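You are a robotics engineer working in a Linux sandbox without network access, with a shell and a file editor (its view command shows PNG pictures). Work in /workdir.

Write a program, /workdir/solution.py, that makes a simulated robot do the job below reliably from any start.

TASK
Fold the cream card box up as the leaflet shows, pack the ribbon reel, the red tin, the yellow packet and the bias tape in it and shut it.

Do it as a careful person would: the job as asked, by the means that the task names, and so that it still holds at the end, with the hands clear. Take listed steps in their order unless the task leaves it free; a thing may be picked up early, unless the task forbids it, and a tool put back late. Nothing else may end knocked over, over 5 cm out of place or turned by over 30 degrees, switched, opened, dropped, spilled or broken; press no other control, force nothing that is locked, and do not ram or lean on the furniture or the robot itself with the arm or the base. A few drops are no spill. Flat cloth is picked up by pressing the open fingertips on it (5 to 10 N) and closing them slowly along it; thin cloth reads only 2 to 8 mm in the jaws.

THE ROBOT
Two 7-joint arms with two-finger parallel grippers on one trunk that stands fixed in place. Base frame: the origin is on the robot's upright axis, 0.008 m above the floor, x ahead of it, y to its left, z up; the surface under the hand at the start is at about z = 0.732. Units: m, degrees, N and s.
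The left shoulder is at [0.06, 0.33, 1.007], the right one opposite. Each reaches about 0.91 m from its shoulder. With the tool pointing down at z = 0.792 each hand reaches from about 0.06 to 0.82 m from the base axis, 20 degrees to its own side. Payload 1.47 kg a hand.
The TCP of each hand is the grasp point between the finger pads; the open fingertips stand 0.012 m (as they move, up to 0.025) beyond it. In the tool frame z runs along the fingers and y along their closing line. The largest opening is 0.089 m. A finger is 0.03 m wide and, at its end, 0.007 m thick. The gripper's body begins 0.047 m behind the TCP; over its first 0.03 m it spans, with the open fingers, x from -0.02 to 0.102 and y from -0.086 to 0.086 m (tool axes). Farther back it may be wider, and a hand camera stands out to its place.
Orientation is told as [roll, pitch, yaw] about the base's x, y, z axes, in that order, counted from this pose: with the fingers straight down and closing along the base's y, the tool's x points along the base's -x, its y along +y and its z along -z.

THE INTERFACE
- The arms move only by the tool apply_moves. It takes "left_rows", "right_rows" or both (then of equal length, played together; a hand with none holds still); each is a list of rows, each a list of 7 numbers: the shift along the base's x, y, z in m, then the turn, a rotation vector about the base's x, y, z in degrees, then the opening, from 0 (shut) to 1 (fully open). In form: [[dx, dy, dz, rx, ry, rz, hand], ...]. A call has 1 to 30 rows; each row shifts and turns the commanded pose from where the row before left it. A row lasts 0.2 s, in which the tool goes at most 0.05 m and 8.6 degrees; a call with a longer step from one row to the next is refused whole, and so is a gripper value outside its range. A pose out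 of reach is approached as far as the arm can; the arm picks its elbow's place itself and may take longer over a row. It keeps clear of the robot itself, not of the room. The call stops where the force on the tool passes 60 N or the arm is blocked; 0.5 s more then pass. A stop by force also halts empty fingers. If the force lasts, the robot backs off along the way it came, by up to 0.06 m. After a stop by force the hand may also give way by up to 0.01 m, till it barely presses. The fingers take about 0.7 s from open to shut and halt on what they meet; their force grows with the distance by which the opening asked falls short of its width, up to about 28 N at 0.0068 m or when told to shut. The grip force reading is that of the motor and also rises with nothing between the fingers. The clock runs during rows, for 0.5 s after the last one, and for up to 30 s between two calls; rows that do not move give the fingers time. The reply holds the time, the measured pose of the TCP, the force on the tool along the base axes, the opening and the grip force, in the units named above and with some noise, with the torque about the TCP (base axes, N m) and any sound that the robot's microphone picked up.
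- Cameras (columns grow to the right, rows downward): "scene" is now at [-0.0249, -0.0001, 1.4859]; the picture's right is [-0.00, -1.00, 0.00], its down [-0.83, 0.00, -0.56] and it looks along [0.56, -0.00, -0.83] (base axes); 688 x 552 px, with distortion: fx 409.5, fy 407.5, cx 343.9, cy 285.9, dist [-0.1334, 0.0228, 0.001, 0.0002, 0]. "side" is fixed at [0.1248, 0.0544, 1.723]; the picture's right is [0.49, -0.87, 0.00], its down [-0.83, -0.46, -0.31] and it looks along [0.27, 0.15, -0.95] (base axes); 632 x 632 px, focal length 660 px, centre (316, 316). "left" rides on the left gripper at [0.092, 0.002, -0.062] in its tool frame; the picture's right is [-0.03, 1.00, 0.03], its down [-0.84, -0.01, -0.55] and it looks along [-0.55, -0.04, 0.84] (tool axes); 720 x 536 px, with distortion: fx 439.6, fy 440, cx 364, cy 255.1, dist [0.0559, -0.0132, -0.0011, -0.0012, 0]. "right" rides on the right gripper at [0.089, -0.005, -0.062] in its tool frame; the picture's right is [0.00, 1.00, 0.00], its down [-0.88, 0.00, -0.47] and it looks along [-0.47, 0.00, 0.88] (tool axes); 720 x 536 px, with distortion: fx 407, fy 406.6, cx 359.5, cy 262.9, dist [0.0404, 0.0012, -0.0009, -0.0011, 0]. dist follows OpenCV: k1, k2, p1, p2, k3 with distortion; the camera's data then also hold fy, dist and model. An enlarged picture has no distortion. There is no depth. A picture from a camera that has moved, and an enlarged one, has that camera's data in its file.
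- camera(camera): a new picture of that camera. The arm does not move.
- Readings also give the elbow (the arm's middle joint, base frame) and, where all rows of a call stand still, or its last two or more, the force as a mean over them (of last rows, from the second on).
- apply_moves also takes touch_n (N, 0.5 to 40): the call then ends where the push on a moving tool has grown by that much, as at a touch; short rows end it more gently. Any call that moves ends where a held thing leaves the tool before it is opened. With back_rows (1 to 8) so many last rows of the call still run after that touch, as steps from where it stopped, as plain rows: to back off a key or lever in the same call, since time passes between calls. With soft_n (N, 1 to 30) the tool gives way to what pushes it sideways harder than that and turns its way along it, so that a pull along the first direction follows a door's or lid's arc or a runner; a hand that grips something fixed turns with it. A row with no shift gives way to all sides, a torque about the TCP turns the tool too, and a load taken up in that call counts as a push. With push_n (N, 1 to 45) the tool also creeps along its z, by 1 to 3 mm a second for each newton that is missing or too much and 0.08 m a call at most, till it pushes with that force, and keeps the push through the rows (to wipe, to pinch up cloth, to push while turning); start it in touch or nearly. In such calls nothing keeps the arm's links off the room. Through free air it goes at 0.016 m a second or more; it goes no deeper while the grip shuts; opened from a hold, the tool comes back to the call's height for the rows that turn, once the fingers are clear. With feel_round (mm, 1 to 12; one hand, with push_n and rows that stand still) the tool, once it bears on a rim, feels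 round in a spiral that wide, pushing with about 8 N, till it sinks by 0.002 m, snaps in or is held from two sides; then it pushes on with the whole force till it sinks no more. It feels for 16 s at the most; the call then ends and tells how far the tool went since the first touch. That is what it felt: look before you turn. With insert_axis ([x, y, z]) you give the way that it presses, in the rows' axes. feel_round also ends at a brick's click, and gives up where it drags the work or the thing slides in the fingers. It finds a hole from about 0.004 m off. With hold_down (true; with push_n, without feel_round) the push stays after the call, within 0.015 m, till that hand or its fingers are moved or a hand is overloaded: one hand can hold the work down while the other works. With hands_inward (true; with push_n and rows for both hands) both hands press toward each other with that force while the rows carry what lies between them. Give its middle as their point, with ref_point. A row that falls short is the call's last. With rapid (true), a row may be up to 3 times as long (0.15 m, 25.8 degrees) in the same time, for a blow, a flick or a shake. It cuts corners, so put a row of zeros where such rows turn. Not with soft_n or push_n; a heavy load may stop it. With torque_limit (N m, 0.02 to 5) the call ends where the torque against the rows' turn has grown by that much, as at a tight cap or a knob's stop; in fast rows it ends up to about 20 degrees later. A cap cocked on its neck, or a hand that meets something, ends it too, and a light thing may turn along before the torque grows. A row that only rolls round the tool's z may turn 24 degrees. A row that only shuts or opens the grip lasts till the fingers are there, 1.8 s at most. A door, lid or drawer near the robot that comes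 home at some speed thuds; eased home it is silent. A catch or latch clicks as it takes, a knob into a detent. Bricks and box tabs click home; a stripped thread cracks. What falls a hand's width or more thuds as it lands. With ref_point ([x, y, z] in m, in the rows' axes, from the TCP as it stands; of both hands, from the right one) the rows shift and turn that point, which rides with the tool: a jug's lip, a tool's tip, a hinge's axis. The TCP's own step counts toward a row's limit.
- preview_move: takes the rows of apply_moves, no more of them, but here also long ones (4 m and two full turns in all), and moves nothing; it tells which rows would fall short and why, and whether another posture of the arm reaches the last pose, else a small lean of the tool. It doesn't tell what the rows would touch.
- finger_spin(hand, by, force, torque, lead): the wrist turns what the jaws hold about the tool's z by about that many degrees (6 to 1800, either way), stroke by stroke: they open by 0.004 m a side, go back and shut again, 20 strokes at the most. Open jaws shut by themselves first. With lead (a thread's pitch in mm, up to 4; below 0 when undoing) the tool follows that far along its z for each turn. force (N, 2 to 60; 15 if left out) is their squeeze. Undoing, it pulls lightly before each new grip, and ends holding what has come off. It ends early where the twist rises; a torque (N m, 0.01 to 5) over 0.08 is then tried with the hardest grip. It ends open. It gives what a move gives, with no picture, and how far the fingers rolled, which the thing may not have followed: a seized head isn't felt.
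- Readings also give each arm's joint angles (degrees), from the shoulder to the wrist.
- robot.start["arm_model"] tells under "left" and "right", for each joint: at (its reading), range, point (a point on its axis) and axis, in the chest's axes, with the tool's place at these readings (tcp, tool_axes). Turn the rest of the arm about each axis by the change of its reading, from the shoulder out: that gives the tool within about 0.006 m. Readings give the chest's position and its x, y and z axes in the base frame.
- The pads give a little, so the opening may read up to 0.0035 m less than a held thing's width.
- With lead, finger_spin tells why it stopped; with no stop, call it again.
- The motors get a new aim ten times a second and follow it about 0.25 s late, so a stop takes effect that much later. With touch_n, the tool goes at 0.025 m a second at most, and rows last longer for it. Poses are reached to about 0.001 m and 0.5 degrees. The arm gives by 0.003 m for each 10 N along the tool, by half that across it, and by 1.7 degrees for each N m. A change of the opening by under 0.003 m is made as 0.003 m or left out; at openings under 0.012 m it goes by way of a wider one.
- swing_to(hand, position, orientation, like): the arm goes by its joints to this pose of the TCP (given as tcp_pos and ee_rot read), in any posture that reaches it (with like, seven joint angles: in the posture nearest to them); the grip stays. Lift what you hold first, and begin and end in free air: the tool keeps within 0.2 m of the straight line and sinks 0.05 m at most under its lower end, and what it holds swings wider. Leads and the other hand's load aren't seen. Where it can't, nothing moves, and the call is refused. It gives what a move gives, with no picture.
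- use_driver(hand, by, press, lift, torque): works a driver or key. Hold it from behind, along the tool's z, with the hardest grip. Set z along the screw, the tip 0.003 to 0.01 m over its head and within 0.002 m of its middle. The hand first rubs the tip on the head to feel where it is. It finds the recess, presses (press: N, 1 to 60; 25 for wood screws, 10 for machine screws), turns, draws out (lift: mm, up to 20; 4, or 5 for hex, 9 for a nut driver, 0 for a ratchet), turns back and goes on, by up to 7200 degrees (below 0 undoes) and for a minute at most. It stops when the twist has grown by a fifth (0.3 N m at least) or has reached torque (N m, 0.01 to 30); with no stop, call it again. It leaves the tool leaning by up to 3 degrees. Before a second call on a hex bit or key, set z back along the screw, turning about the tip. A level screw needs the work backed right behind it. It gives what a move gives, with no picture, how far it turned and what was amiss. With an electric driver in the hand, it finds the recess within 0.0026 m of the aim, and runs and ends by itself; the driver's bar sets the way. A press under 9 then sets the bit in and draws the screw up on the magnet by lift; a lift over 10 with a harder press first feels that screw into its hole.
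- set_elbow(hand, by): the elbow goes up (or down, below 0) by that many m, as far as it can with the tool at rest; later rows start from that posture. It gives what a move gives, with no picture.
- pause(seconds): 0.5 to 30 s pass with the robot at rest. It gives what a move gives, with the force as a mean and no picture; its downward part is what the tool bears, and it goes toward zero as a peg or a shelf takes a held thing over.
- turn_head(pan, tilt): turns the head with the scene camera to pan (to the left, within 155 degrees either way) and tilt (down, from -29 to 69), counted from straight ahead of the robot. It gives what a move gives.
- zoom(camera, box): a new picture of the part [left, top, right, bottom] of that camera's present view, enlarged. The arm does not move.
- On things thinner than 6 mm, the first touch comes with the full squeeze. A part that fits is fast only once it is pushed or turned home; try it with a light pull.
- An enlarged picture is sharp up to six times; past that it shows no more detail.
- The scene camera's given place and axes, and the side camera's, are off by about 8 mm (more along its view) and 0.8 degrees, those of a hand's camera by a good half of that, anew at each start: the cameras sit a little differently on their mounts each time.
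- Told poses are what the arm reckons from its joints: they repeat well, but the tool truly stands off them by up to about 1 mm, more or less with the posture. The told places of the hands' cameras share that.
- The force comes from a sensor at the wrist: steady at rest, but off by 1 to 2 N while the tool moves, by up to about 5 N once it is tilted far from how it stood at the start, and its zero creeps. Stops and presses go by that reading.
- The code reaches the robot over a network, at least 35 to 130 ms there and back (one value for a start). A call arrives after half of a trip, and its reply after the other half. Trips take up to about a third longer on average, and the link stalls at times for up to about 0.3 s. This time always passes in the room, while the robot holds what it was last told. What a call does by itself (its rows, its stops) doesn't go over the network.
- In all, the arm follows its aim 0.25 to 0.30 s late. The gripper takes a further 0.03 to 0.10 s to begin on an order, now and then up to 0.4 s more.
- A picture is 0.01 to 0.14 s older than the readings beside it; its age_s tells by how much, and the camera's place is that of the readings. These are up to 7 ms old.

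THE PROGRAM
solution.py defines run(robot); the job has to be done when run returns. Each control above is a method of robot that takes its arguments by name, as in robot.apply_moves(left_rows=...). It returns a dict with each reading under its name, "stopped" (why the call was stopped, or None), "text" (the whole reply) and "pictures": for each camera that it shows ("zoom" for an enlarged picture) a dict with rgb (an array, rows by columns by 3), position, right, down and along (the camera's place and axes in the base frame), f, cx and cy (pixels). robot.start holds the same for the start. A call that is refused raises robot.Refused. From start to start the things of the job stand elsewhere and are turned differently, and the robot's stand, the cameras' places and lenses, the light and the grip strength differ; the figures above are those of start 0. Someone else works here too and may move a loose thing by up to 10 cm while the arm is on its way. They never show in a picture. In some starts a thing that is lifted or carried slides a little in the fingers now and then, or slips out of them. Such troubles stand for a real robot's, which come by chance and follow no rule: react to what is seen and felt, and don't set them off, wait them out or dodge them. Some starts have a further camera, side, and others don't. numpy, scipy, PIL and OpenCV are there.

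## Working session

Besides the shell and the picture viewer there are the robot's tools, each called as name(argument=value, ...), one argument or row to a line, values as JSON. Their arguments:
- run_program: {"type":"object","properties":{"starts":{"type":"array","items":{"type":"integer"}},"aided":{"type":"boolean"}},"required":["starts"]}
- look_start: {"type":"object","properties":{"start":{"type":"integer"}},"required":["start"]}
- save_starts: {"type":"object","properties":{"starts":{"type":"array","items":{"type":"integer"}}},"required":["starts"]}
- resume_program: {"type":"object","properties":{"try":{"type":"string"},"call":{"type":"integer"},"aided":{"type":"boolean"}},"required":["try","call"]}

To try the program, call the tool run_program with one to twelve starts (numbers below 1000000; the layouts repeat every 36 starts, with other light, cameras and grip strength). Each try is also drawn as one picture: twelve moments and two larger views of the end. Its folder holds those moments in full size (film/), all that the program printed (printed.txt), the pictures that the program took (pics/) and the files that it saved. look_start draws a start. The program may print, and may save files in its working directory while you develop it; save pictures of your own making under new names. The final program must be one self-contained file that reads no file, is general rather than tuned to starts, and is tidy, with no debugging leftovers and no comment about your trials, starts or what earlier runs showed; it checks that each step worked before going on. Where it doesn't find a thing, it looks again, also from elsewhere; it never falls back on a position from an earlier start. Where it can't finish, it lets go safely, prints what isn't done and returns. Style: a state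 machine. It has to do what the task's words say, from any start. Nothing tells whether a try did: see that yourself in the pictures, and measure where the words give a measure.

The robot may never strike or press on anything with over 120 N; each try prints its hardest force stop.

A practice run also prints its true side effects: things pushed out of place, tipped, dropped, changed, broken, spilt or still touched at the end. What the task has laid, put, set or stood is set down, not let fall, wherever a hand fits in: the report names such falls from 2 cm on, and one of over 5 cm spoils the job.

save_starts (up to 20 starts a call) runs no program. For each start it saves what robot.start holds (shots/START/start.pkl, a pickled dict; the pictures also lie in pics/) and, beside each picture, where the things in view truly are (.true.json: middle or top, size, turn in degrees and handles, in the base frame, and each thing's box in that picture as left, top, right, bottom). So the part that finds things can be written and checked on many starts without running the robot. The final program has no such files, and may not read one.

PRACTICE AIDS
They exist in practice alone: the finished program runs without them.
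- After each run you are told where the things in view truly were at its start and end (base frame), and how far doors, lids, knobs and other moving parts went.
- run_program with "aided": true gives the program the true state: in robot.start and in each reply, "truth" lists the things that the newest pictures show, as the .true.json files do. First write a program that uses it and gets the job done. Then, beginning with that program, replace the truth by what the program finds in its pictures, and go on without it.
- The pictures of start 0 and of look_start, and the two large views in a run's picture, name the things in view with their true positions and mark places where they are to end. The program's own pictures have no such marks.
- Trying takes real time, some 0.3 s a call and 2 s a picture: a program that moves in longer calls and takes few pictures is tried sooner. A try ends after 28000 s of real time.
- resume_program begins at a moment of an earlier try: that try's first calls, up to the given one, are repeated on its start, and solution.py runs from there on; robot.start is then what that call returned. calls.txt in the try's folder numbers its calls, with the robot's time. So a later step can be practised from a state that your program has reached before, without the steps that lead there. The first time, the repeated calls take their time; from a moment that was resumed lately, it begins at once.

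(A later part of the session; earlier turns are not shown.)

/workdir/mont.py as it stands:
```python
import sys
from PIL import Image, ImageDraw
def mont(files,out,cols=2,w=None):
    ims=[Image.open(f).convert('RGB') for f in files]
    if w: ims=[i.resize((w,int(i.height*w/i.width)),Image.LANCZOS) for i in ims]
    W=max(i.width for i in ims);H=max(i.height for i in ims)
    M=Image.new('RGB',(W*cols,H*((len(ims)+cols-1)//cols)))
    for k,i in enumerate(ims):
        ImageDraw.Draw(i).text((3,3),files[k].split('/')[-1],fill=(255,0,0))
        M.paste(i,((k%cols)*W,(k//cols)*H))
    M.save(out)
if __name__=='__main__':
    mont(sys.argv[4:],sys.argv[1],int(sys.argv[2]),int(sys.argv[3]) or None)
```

```bash
cd /workdir && ls . dev && cat dev/lib0.py
```

```text
.:
dev
last.sh
lastn.sh
m.png
m2.png
mont.py
pics
runs
shots
solution.py
start0
summ.py

dev:
c2.py
clear.py
e1.py
e10.py
e11.py
e12.py
e13.py
e14.py
e15.py
e16.py
e17.py
e18.py
e19.py
e2.py
e20.py
e21.py
e22.py
e23.py
e3.py
e4.py
e5.py
e6.py
e7.py
e8.py
e9.py
fing.py
fitk.py
front.py
geo.py
lib0.py
r2.py
rect.py
top.py
import numpy as np, cv2, pickle
from scipy.spatial.transform import Rotation as Rot
np.set_printoptions(precision=4,suppress=True,linewidth=200)
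R0=np.diag([-1.,1,-1])
def rv(v): return Rot.from_rotvec(np.radians(v)).as_matrix()
def Rz(a): return rv([0,0,a])
def Rx(a): return rv([a,0,0])
def Ry(a): return rv([0,a,0])
def unit(v): v=np.array(v,float); return v/np.linalg.norm(v)
def frame(z,x):
    z=unit(z); x=np.array(x,float); x=unit(x-z*(x@z)); return np.c_[x,np.cross(z,x),z]
class Bot:
    def __init__(s,robot):
        s.r=robot; s.last=robot.start; s.cmd={}; s.T={}
        for h in('left','right'): s.sync(h); 
        s.g={h:min(1,s.last[h+'_width']/0.0889) for h in('left','right')}
        s.note(robot.start)
    def note(s,r):
        s.last={**{k:v for k,v in s.last.items() if 'mean' not in k},**r}
        for t in r.get('truth',[]) if isinstance(r.get('truth',[]),list) else r['truth']['things']: s.T[t['name'].replace('cream card box','box').replace('box ','')]=t
        return r
    def pose(s,h):
        return np.array(s.last[h+'_tcp_pos'],float),Rot.from_euler('xyz',s.last[h+'_ee_rot'],degrees=True).as_matrix()@R0
    def sync(s,h): s.cmd[h]=s.pose(h)
    def F(s,h): return np.array(s.last.get(h+'_mean force',s.last[h+'_force']))
    def rows(s,h,wps,step=0.04,turn=8):
        p,R=s.cmd[h]; g=s.g[h]; out=[]
        for w in wps:
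            p2=p if w[0] is None else np.array(w[0],float); R2=R if len(w)<2 or w[1] is None else w[1]; g2=g if len(w)<3 or w[2] is None else w[2]
            d=p2-p; t=Rot.from_matrix(R2@R.T).as_rotvec(degrees=True)
            n=int(max(1,np.ceil(np.linalg.norm(d)/step-1e-6),np.ceil(np.linalg.norm(t)/turn-1e-6)))
            out+=[[*map(float,d/n),*map(float,t/n),float(g2)]]*n
            p,R,g=p2,R2,g2
        return out,(p,R),g
    def go(s,left=None,right=None,step=0.04,turn=8,**kw):
        P={h:s.rows(h,w,step,turn) for h,w in(('left',left),('right',right)) if w}
        n=max(len(v[0]) for v in P.values())
        for h,v in P.items(): v[0].extend([[0,0,0,0,0,0,v[2]]]*(n-len(v[0])))
        for i in range(0,n,30):
            r=s.note(s.r.apply_moves(**{h+'_rows':v[0][i:i+30] for h,v in P.items()},**kw))
            if r['stopped']: break
        for h,v in P.items():
            s.cmd[h]=v[1]; s.g[h]=v[2]
            if r['stopped'] or 'out of reach' in r['text'] or 'push_n' in kw or 'soft_n' in kw: s.sync(h)
            elif np.linalg.norm(s.F(h))>5: open('stiff.txt','a').write(repr([h,r[h+'_joint angles'],r[h+'_force'],r[h+'_torque'],(s.pose(h)[0]-v[1][0]).tolist(),Rot.from_matrix(s.pose(h)[1]@v[1][1].T).as_rotvec().tolist()])+'\n')
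        for l in r['text'].split('\n'):
            if l.split(':')[0] not in KNOWN and 'as much as was asked' not in l and not l.startswith(('left_','right_','left joints','right joints')): print('  TEXT',l[:150])
        return r
    def show(s,tag,h,*names):
        p,R=s.pose(h)
        print(tag,'t',s.last['time_s'],h,p,'err',(p-s.cmd[h][0])*1000,'F',s.F(h),'w',s.last[h+'_width'],{n:s.T[n].get('now',s.T[n].get('centre')) for n in names if n in s.T})
    def cam(s,c): return s.note(s.r.camera(camera=c))['pictures'][c]
    def zoom(s,c,pic,P,rad):
        x,y=proj(pic,np.array([P]))[0]; h,w=pic['rgb'].shape[:2]
        k=rad*pic['f']/((np.array(P)-pic['position'])@pic['along'])
        return s.note(s.r.zoom(camera=c,box=[int(max(0,x-k*w/h)),int(max(0,y-k)),int(min(w,x+k*w/h)),int(min(h,y+k))]))['pictures']['zoom']
KNOWN={'stops so far','time_s','chest position','chest axes','head pan, tilt','truth'}
def proj(pic,P):
    Q=(np.asarray(P,float)-pic['position'])@np.array([pic['right'],pic['down'],pic['along']]).T
    x,y=Q[...,0]/Q[...,2],Q[...,1]/Q[...,2]
    if pic.get('dist') is not None:
        k1,k2,p1,p2,k3=pic['dist']; r=x*x+y*y; k=1+k1*r+k2*r*r+k3*r**3
        x,y=x*k+2*p1*x*y+p2*(r+2*x*x),y*k+p1*(r+2*y*y)+2*p2*x*y
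    return np.stack([pic['f']*x+pic['cx'],pic.get('fy',pic['f'])*y+pic['cy']],-1)
def axrot(a,t):
    K=np.array([[0,-a[2],a[1]],[a[2],0,-a[0]],[-a[1],a[0],0]]); return np.eye(3)+np.sin(t)*K+(1-np.cos(t))*K@K
class Arm:
    def __init__(s,start,h):
        m=start['arm_model'][h]; C=np.array(start['chest axes']).T; o=np.array(start['chest position'])
        s.at=np.array(m['at']); s.rng=np.array(m['range']); s.pt=np.array(m['point'])@C.T+o
        s.ax=np.array([unit(a) for a in m['axis']])@C.T; s.tcp=C@m['tcp']+o; s.R=C@np.array(m['tool_axes']).T; s.h=h; s.sg=1 if h=='right' else -1
    def fk(s,q):
        R=np.eye(3); t=np.zeros(3); P=[];A=[]
        for a,p,d in zip(s.ax,s.pt,np.radians(q-s.at)):
            P.append(R@p+t); A.append(R@a); M=axrot(a,d); t=t+R@(p-M@p); R=R@M
        return R@s.tcp+t,R@s.R,np.array(P),np.array(A)
    def ik(s,p,R,q,n=60,pull=0.1):
        q=np.array(q,float)
        for i in range(n):
            x,M,P,A=s.fk(q); e=np.r_[p-x,0.3*Rot.from_matrix(R@M.T).as_rotvec()]
            J=np.vstack([np.cross(A,x-P).T,0.3*A.T]); Ji=J.T@np.linalg.inv(J@J.T+1e-4*np.eye(6))
            z=np.zeros(7); z[2]=-q[2]; 
            d=np.degrees(Ji@e)+(pull*(z-Ji@J@z) if i<n-5 else 0)
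            q=np.clip(q+d*min(1,20/max(1e-9,abs(d).max())),s.rng[:,0]+2,s.rng[:,1]-2)
        return q,np.linalg.norm(e)
    def best(s,p,R):
        d=p-0.25*R[:,2]-s.pt[0]; a=s.sg*np.degrees(np.arctan2(d[1],d[0]))
        S=[s.ik(p,R,[a,10,0,100,0,70,j]) for j in(-120,0,120)]
        return min(S,key=lambda v:v[1]*1e4+abs(v[0][2])+abs(v[0][4])+0.2*abs(v[0][6]))
def swing(b,h,p,R):
    q,e=Arm(b.r.start if 'arm_model' in b.r.start else START,h).best(p,R)
    r=b.note(b.r.swing_to(hand=h,position=list(map(float,p)),orientation=list(map(float,Rot.from_matrix(R@R0).as_euler('xyz',degrees=True))),like=list(map(float,q))))
    (e>1e-3 or r['stopped']) and print('swing',h,q.round(),round(e,4),r[h+'_joint angles'],r['stopped']); b.cmd[h]=(np.array(p),R)
import sys
NAMES=['right side','left side','right front ear','left front ear','right back ear','left back ear','front wall','wall top','inner wall','back wall','lid','right lid wing','left lid wing','lid flap']
SHORT='Sr Sl EFr EFl EBr EBl F T I B L Wr Wl Fl'.split()
c,n=lambda a:np.cos(np.radians(a)),lambda a:np.sin(np.radians(a))
def tipz(g): return (np.sqrt(55**2-(35.465-44.45*(1-g))**2)-30.04)/1000
class X:
    """experiment helper in the box frame (mm)"""
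    def __init__(s,robot,z0):
        sys.stdout=open('log.txt','w',buffering=1)
        s.b=Bot(robot); s.z0=z0; s.prev={}
        if 'box' not in s.b.T: s.b.cam('side')
        s.loc()
    def loc(s):
        T={t['name']:t for t in s.b.last['truth']}; t=s.b.T['box']; s.c=np.array(t['centre']); s.c[2]=s.z0; s.B=Rz(t['yaw'])
    def W(s,u,v,w): return s.c+s.B@np.array([u,v,w])/1000
    def inv(s,p): return s.B.T@(p-s.c)*1000
    def ori(s,cam,lean=0,to=0):
        "camera heading, top leaning by lean toward heading to (box frame)"
        return s.B@rv(lean*np.array([-np.sin(np.radians(to)),np.cos(np.radians(to)),0]))@Rz(cam+180)@R0
    def at(s,P,R,g,off=None):
        off=np.array([0,0,tipz(g)]) if off is None else off
        return (s.W(*P)-R@off,R,g)
    def go(s,h,wps,**k): return s.b.go(**{h:wps},**k)
    def sh(s,tag,h=None,off=None):
        b=s.b; T={t['name'][15:]:t for t in b.last['truth']}; o=tag+' '
        if h:
            p,R=b.pose(h); off=np.array([0,0,tipz(b.g[h])]) if off is None else off
            o+='%s F%s '%(s.inv(p+R@off).round(1),(s.B.T@b.F(h)).round(2))
        for n,k in zip(NAMES,SHORT):
            if n in T and abs(T[n]['now']-s.prev.get(k,0))>0.6: o+='%s=%.0f '%(k,T[n]['now']); s.prev[k]=T[n]['now']
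        t=b.T['box']; st='box %s %g %g'%(s.inv(np.array(t['centre'])).round(),t['yaw'],t['tilt'])
        if st!=s.prev.get('box'): o+=st; s.prev['box']=st
        print(' '.join(o.split()))
    def up(s,h,w=130):
        p,R=s.b.cmd[h]; s.go(h,[([p[0],p[1],max(p[2],s.z0+w/1000)],R)]); e=(s.b.pose(h)[0]-s.b.cmd[h][0])*1000
        if np.linalg.norm(e)>2: print('resync',h,e.round(1)); s.b.sync(h)
    def travel(s,h,wp,w=130):
        s.up(h,w); p=np.array(wp[0]); p[2]=max(p[2],s.z0+w/1000)
        if Rot.from_matrix(wp[1]@s.b.cmd[h][1].T).magnitude()>0.9: swing(s.b,h,p,wp[1])
        s.go(h,[(p,wp[1],wp[2])]); s.go(h,[wp],step=0.02)
    def hold(s,h,u,v,R,N=35,w=3):
        low=13*abs(R[2,0])+6.5*abs(R[2,1])
        s.travel(h,s.at((u,v,w+low+5),R,0)); s.seat=s.at((u,v,w+low),R,0); s.go(h,[s.seat]); s.press(h,[0,0,N])
    def press(s,h,F):
        s.go(h,[s.load(h,s.seat,F),(None,),(None,)],step=0.005); s.sh('hold',h)
    def load(s,h,wp,F):
        A=Arm(START,h); x,M,P,Ax=A.fk(np.array(s.b.last[h+'_joint angles'])); J=np.cross(Ax,x-P).T; z=wp[1][:,2]; F=s.B@F
        return (wp[0]-(J@(np.array([1.3,.85,.7,1.15,2.5,2.15,2])*(J.T@F))+.14*F+.13*z*(z@F))/1000,wp[1],wp[2])
    def pry(s,h,hinge,out,L,cam,a1,Fr=15,pitch=15):
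        d=np.array([c(out),n(out),0]); H=np.array([*hinge,0.]); Z=np.array([0,0,1.])
        R=s.ori(cam,3,out); off=np.array([0,0.0445*np.sign(R[:,1]@s.B@d),0.012]); b=s.b
        tip=lambda r,w,k=0: s.at(H+r*d+w*Z,R@Ry(-k*pitch),1,off)
        s.travel(h,tip(L+6,5))
        s.go(h,[s.load(h,tip(L+6,0),4*Z),s.load(h,tip(L+2,0),4*Z+d),s.load(h,tip(L-1,0),Fr*d+3*Z)]+[(None,)]*2,step=0.003); s.sh('in',h,off)
        p,M=b.pose(h); q=s.inv(p+M@off)-H; r=q@d
        for seg in np.array_split(np.arange(4,a1+1,4),1):
            s.go(h,[s.load(h,tip(r*c(a),q[2]+r*n(a)),Fr*(c(a)*d+n(a)*Z)+min(a/15,1)*210/L*(n(a)*d-c(a)*Z)) for a in seg]); s.sh('lifted',h,off)
        s.go(h,[tip((L+3)*c(a1*.8),(L+3)*n(a1*.8)),tip(L+6,L*n(a1*.4))]); s.sh('off',h,off)
        return tip,off
    def lift(s,h,hinge,out,L,cam,top,Fo=6,drop=12,a1=48,**k):
        d=np.array([c(out),n(out),0]); Z=np.array([0,0,1.])
        tip,off=s.pry(h,hinge,out,L,cam,a1,**k)
        s.go(h,[tip(L+5,L*n(18)-drop)])
        s.go(h,[tip((L-6)*c(a),(L-6)*n(a)-drop+2) for a in (20,30,40)]); s.sh('40',h,off)
        s.go(h,[tip(L*c(a)-3,1.5+L*n(a)-drop,(a-40)/50) for a in range(50,91,10)]); s.sh('90',h,off)
        if Fo is None: s.go(h,[s.load(h,tip((L-drop)*c(a)+1.5*n(a),1.5+(L-drop)*n(a)-1.5*c(a),1),5*(n(a)*d-c(a)*Z)) for a in np.linspace(100,top,6)]+[(None,)]*2); s.b.note(s.b.r.pause(seconds=8)); s.sh('over',h,off)
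        else: s.go(h,[tip((L-drop)*c(a),1.5+(L-drop)*n(a),1) for a in range(100,131,10)]+[s.load(h,tip((L-drop)*c(a),5+(L-drop)*n(a),1),f*(n(a)*d-c(a)*Z)) for a,f in zip(np.linspace(135,top,4),np.linspace(5,Fo,4))]+[(None,)]*2); s.b.note(s.b.r.pause(seconds=8)); s.sh('over',h,off)
        s.go(h,[tip((L-drop)*c(a),5+(L-drop)*n(a),1) for a in range(top,59,-10)]); s.sh('rest'); s.up(h,90)
    def ear(s,h,su,sv,R,wmin=12):
        def P(m,v,w,z=22): return s.at((su*(86.5-m),sv*(78.2+v),z),R,w/88.9)
        s.travel(h,P(-45,58,0,9),100)
        s.go(h,[P(44*n(a)-14,44*c(a)+16,0,9+8*n(a)) for a in range(0,79,13)],step=0.01); s.sh('ear90',h)
        s.go(h,[P(20,25,20),P(10,25,40),P(0,25,60),P(0,25,60),P(0,25,60),P(0,-30,60)],step=0.01); s.sh('ear150',h)
        s.go(h,[P(0,-30,w) for w in(45,30,20,wmin,wmin,wmin)]); s.sh('pinch %g %g'%(s.b.last[h+'_width'],s.b.last[h+'_grasp_force']),h)
        s.go(h,[P(0,-30,w) for w in(30,45,60,60)]+[P(0,20,60),P(0,20,60,100)],step=0.02); s.sh('earback',h)
START={'arm_model': {'left': {'at': [73.5, -34.42, -54.3, 125.2, -27.97, 78.13, -149.19], 'range': [[-175.0, 175.0], [-116.0, 118.0], [-175.0, 175.0], [-3.0, 181.0], [-175.0, 175.0], [-95.0, 178.0], [-175.0, 175.0]], 'point': [[0.06, 0.33, 0.0], [0.06, 0.33, 0.0], [0.013, 0.4888, 0.2417], [0.061, 0.4767, 0.259], [0.3796, 0.329, 0.2554], [0.3796, 0.329, 0.2554], [0.4449, 0.2901, 0.1584]], 'axis': [[0.0, 0.0, -1.0], [0.9588, 0.284, 0.0], [0.1605, -0.5419, -0.825], [0.3693, 0.8081, -0.459], [-0.8405, 0.5012, 0.2061], [0.5121, 0.8589, -0.0001], [0.0003, -0.0001, 1.0]], 'slides': [False, False, False, False, False, False, False], 'tcp': [0.4448, 0.2901, 0.0086], 'tool_axes': [[-1.0, -0.0001, 0.0003], [-0.0001, 1.0, 0.0001], [-0.0003, 0.0001, -1.0]]}, 'right': {'at': [27.89, -5.28, 1.69, 115.91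, 0.31, 69.46, -150.5], 'range': [[-175.0, 175.0], [-116.0, 118.0], [-175.0, 175.0], [-3.0, 181.0], [-175.0, 175.0], [-95.0, 178.0], [-175.0, 175.0]], 'point': [[0.06, -0.33, 0.0], [0.06, -0.33, 0.0], [0.0361, -0.3426, 0.2918], [0.0816, -0.3168, 0.2966], [0.3842, -0.1453, 0.2485], [0.3842, -0.1453, 0.2485], [0.4501, -0.1078, 0.1513]], 'axis': [[0.0, 0.0, 1.0], [-0.4677, 0.8839, 0.0], [-0.0814, -0.0431, 0.9958], [-0.4935, 0.8697, -0.0027], [0.8145, 0.461, -0.3523], [-0.4918, 0.8707, 0.0024], [-0.0025, 0.0013, -1.0]], 'slides': [False, False, False, False, False, False, False], 'tcp': [0.4498, -0.1076, 0.0015], 'tool_axes': [[-1.0, 0.0007, 0.0025], [0.0007, 1.0, 0.0013], [-0.0025, 0.0013, -1.0]]}}, 'chest axes': [[1.0, -0.0004, 0.0], [0.0004, 1.0, 0.0], [0.0, 0.0, 1.0]], 'chest position': [-0.0001, 0.0, 1.007]}
```

```bash
cd /workdir && for f in e13 front e17 e18 e22 e23; do echo "=== $f"; cat dev/$f.py; done; cat last.sh lastn.sh
```

```text
=== e13
def run(robot):
    z0=[t for t in robot.start['truth'] if t['name']=='cream card box'][0]['foot_top_z'][0]
    x=X(robot,z0); b=x.b; h='left'
    R=x.ori(-90,25,-90); Z=np.array([0,0,1.])
    swing(b,'left',x.W(0,200,250),x.ori(90)); swing(b,'right',x.W(0,-200,200),R); b.cam('side')
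    x.hold('right',0,-30,R,N=42)
    for su in (1,-1):
        x.press('right',[-6*su,0,42]); x.loc(); x.lift('left',(su*86.5,38),90-90*su,53.2,90,148,Fo=19)
    for su in (1,-1):
        x.loc(); x.ear('left',su,1,x.ori(90))
    x.up('right'); x.travel('right',x.at((0,-200,130),x.ori(-90),0))
    x.loc(); x.hold('left',0,45,x.ori(90,20,90),N=40); b.cam('side')
    for su in (1,-1):
        x.loc(); x.ear('right',su,-1,x.ori(-90))
    x.press('left',[0,5,40]); x.loc(); front(x)
=== front
def front(x):
    b=x.b
    h='right'; R=x.ori(0,3,-90); off=np.array([0,.0445,.012]); L=110.7
    def look():
        pic=b.cam('scene'); b.zoom('scene',pic,x.W(0,-40,30),0.12)
    tip=lambda r,w: x.at((0,-81.5-r,w),R,1,off)
    b.cam('scene'); x.pry(h,(0,-138),-90,54.2,0,56,Fr=14)
    x.go(h,[tip(L+5,2)]); x.go(h,[tip((L-8)*c(a),(L-8)*n(a)-12) for a in range(10,31,5)]); x.sh('lift',h,off)
    x.go(h,[tip((L-8)*c(a),(L-8)*n(a)-12) for a in range(35,81,5)]); x.sh('lift',h,off)
    x.go(h,[tip((L+5)*c(a),(L+5)*n(a)) for a in (60,45,30)]); x.sh('off',h,off); x.up(h,120)
    R=x.ori(0); off=np.array([0,0,.0113]); C=lambda v,w:x.at((0,v,w),R,0,off)
    wall=lambda a:C(-81.5-97*c(a)-15*n(a),1.5+97*n(a)-15*c(a))
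    x.travel(h,C(-210,40)); x.go(h,[wall(a) for a in range(40,91,10)],step=0.01); x.sh('wall',h,off); look()
    def roll(p):
        v,r=(-81.5,44) if p<=90 else (-74.8,37-(p-90)/10)
        return C(v+r*n(p)-15*c(p),54.7+r*c(p)+15*n(p))
    for p in range(30,181,30):
        x.go(h,[roll(q) for q in (p-20,p-10,p)]+[(None,)]); x.sh('roll%d'%p,h,off)
        if p in(90,180): look()
    x.go(h,[C(-63,27),(None,),(None,)]); x.sh('push',h,off)
    x.go(h,[C(-45,27),C(-45,130)],step=0.01); x.sh('away',h,off); look()
=== e17
def roll(x,h='right'):
    b=x.b
    R=x.ori(-90); C=lambda v,w:x.at((0,v,w),R,0)
    def look():
        pic=b.cam('scene'); b.zoom('scene',pic,x.W(0,-40,30),0.12)
    x.travel(h,C(-205,45)); x.go(h,[C(-98-97*c(a),1.5+97*n(a)) for a in range(40,91,10)],step=0.01); x.sh('wall',h)
    x.go(h,[C(-98+44*n(p),56+44*c(p)) for p in range(15,61,15)],step=0.01); x.sh('60',h)
    x.go(h,[C(-40,70),C(-22,68),(None,)],step=0.006); x.sh('80',h)
    x.go(h,[C(-26.5,67),(None,),(None,)]); x.sh('back',h)
    for p in range(110,171,20):
        x.go(h,[C(-77.5+15+36*n(q),61-(q-90)/20+36*c(q)) for q in (p-20,p-10,p)]+[(None,)]); x.sh('roll%d'%p,h)
    x.go(h,[C(-50,9)],step=0.005); x.sh('low',h)
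    for v in (-54,-58,-62,-66,-70,-74):
        r=x.go(h,[C(v,9),(None,),(None,)]); x.sh('push',h)
        if 'click' in r['text']: break
    look()
    x.go(h,[C(-35,15),C(-35,130)],step=0.01); x.sh('away',h); look()
def run(robot):
    x=X(robot,0.7325); b=x.b; b.cam('side'); roll(x)
=== e18
def run(robot):
    x=X(robot,0.7325); b=x.b; b.cam('side'); h='right'; x.loc()
    R=x.ori(-90); C=lambda v,w:x.at((0,v,w),R,0)
    x.travel(h,C(-78,65))
    for f in (3,6,10,15,20,25,30):
        r=x.go(h,[x.load(h,C(-78,57),[0,0,f]),(None,),(None,)]); x.sh('press',h); print([k for k in r if 'sound' in k or 'hear' in k])
    x.go(h,[C(-78,130)],step=0.01); x.sh('away',h)
    b.note(robot.pause(seconds=10)); b.cam('scene'); x.sh('later')
    x.travel(h,x.at((0,-130,110),x.ori(-90),1)); b.cam('right')
    pic=b.cam('scene'); b.zoom('scene',pic,x.W(0,-40,30),0.12)
    print(r['text'][:1500])
=== e22
def close(x,robot):
    b=x.b
    def look():
        pic=b.cam('scene'); b.zoom('scene',pic,x.W(0,10,60),0.15)
    RR=x.ori(-90,38,-90); x.hold('right',0,-67,RR,N=22,w=57); b.cam('side')
    h='left'; sg=np.sign(x.ori(0)[:,1]@x.B[:,1]); off=np.array([0,-sg*.051,.012]); back=np.array([0,sg*.0445,.012])
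    E=lambda v,z,l=20:x.at((0,v,z),x.ori(0,l,90),1,off)
    def flap(B,L,F=52,r=20): return (81.6+52.9*c(B)+153.2*c(B+L)+r*c(B+L+F)+1.5*n(B+L+F),1.5+52.9*n(B)+153.2*n(B+L)+r*n(B+L+F)-1.5*c(B+L+F))
    x.travel(h,E(335,14)); x.go(h,[E(312,14)]+[E(*flap(B,min(B,12))) for B in (2,5,10,15,20,25,30)]); x.sh('30',h,off)
    x.go(h,[E(*flap(B,15,60,18)) for B in range(35,86,5)]+[(None,)]*3); x.sh('85',h,off)
    arc=lambda r,e,l:E(82-r*c(e),54.4+r*n(e),l)
    x.go(h,[arc(164,e,l) for e,l in((70,27),(65,34),(60,41),(56,48),(53,55))]+[(None,)]*2); x.sh('lean',h,off); look()
    x.go(h,[arc(134,52,53)]+[(None,)],step=0.01); x.sh('slid',h,off)
    lid=lambda s,e,p=82,l=25:E(p-s*c(e)+1.5*n(e),54.3+s*n(e)+1.5*c(e),l)
    x.go(h,[lid(s,e,82,l) for s,e,l in ((128,50,45),(114,49,38),(100,47,31),(84,45,25),(84,42,25),(84,38,25))]+[(None,)]*3); x.sh('38',h,off); look()
    if np.linalg.norm(b.F(h))>8: return
    g='right'; x.press(g,[0,0,0]); x.go(g,[x.at((0,-69,72),RR,0),x.at((0,-150,72),RR,0)]); x.sh('alone',h,off)
    K=lambda l:x.at((0,92,44),x.ori(0,l,90),1,back)
    x.go(h,[lid(84,32,85),lid(85,26,88),K(25)]+[(None,)]*3,step=0.005); x.sh('straddle',h,back); look()
    C=lambda v,z:x.at((0,v-15,z),x.ori(-90),0)
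    x.go(g,[C(-120,68)]); x.go(g,[C(-98,68),C(-80,58)]+[(None,)]*2,step=0.005); x.sh('tuck',g)
    x.go(g,[C(-64,58)]+[(None,)]*2,step=0.005); x.sh('tuck',g); x.sh('left',h,back); look()
    for l in (21,17,13): x.go(h,[K(l)]+[(None,)]*2,turn=2); x.sh('lower',h,back)
    x.go(g,[C(-150,70)]); x.sh('away',h,back); look()
    x.go(h,[x.at((0,100,60),x.ori(0,16,90),1,back),E(120,150)]); x.sh('free'); x.travel(h,E(200,250,0),250)
    if b.T['lid']['now']<75: return
    x.travel(g,C(-58,110)); x.go(g,[C(-58,66)]+[(None,)]*3,step=0.01); x.sh('down',g)
    x.go(g,[x.load(g,C(-58,56),[0,0,6])]+[(None,)]*3,step=0.005); x.sh('down',g); x.go(g,[C(-58,58),C(-58,100),C(-200,130)])
    x.sh('free'); look(); b.note(robot.pause(seconds=30)); look(); x.sh('later')
def run(robot):
    x=X(robot,0.7325); b=x.b; b.cam('side'); x.loc()
    if PRE: pre(x,robot)
    x.loc(); close(x,robot)
def pre(x,robot):
    b=x.b
    p,R=b.pose('left'); b.cmd['left']=(p+np.array([-11.1,5,-17.6])/1000,R)
    x.go('left',[(p+[0,0,.002],R)],step=0.005); x.up('left')
    x.travel('left',x.at((0,200,130),x.ori(90),1)); x.loc()
    h='right'; R=x.ori(0); P=lambda v,z,w:x.at((0,v,z),R,w/88.9)
    x.travel(h,P(-78,35,40)); x.go(h,[P(-78,35,8)]*4)
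    x.go(h,[P(-178,35,8)],step=0.015); x.go(h,[P(-178,35,40)]*3+[P(-178,130,40)]); b.cam('side'); x.loc()
    x.hold('right',0,168,x.ori(-90,25,-90),N=38); b.cam('side')
    for su in (1,-1):
        x.press('right',[-6*su,0,38]); x.loc(); x.lift('left',(su*82.2,238),90-90*su,45,90,151,Fo=None)
    x.press('right',[0,0,0]); x.travel('left',x.at((0,300,130),x.ori(90),1)); x.up('right',20); x.loc()
    R=x.ori(-90,25,-90); x.seat=x.at((0,146,8.5),R,0); x.go('right',[x.at((0,146,15),R,0),x.seat]); x.press('right',[0,-6,38]); b.cam('side'); x.loc()
    h='left'; L=45; drop=12
    tip,off=x.pry(h,(0,287.7),90,L,0,48,pitch=0)
    x.go(h,[tip(L+5,L*n(18)-drop)])
    x.go(h,[tip((L-6)*c(a),(L-6)*n(a)-drop+2) for a in (20,30,40)]); x.sh('40',h,off)
    x.go(h,[tip(L*c(a)-3,1.5+L*n(a)-drop) for a in range(50,91,10)]); x.sh('90',h,off)
    x.go(h,[tip(45,35)]); x.sh('off'); x.up(h,90)
    x.press('right',[0,0,0]); x.up('right'); x.sh('free')
=== e23
def run(robot):
    z0=[t for t in robot.start['truth'] if t['name']=='cream card box'][0]['foot_top_z'][0]
    x=X(robot,z0); b=x.b; h='right'; R=x.ori(-90,25,-90)
    swing(b,'left',np.array([.3,.5,1.0]),R0@Rz(90)); p,_=b.pose(h); swing(b,h,np.array([.42,-.15,.92]),R); b.cam('scene'); x.loc()
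    g=0.85; off=np.array([.015,0,tipz(g)])
    P=lambda u,v,z,a=0:x.at((u,v,z),x.ori(-90+a,25,-90+a),g,off)
    x.travel(h,P(0,-68,10)); x.go(h,[x.load(h,P(0,-68,3),[0,0,10]),(None,),(None,)],step=0.005); x.sh('on',h,off)
    for u,v,a in((0,-80,0),(-20,-80,0),(0,-80,0),(0,-80,6),(0,-50,6)):
        x.go(h,[x.load(h,P(u,v,3,a),[0,0,10]),(None,),(None,)],step=0.005,turn=1.5); x.sh('to',h,off)
    x.go(h,[P(0,-50,8,6)]); x.up(h); x.sh('end')
#!/bin/bash
# last.sh ncols width npics : show log of the last run and montage its last pictures
cd /workdir; date; D=$(ls -d runs/* | tail -1); echo $D $(wc -l < $D/calls.txt) calls; cat $D/log.txt
[ -n "$1" ] && python3 mont.py m.png $1 $2 $(ls $D/pics/*${4:-zoom}.png | tail -$3)
#!/bin/bash
cd /workdir; date; N=$(ls runs | tail -1 | cut -d_ -f1); for D in runs/${N}_*; do echo == $D $(wc -l < $D/calls.txt) calls; grep -E "${1:-.}" $D/log.txt; done
```

```bash
cd /workdir && cat dev/top.py && python3 dev/top.py && ls -la *.png
```

```text
import sys; sys.path.insert(0,'dev')
from lib0 import *
import json
T=[]
for s in range(36):
    d=pickle.load(open(f'shots/{s}/start.pkl','rb')); z=json.load(open(f'shots/{s}/pics/000_scene.true.json'))['things']; z=[t for t in z if t['name']=='cream card box'][0]['foot_top_z'][0]
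    k=230
    Y,X=np.meshgrid(np.arange(0.8,-0.6,-1/k),np.arange(1.1,0.1,-1/k))
    m=proj(d['pictures']['scene'],np.dstack([X,Y,X*0+z])).astype(np.float32)
    im=cv2.remap(d['pictures']['scene']['rgb'],m[...,0],m[...,1],cv2.INTER_AREA)[...,::-1].copy()
    px=lambda x,y:(int((0.8-y)*k),int((1.1-x)*k))
    for y in(.33,-.33): cv2.circle(im,px(.06,y),int(.70*k),(0,255,0),1)
    cv2.drawMarker(im,px(.43,.08),(0,0,255),0,8); cv2.putText(im,str(s),(2,20),0,.7,(0,0,255),2)
    T.append(im)
cv2.imwrite('m.png',np.vstack([np.hstack(T[i:i+6]) for i in range(0,36,6)]))
-rw-r--r-- 1 agent agent 4259876 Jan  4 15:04 m.png
-rw-r--r-- 1 agent agent 1924134 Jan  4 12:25 m2.png
```

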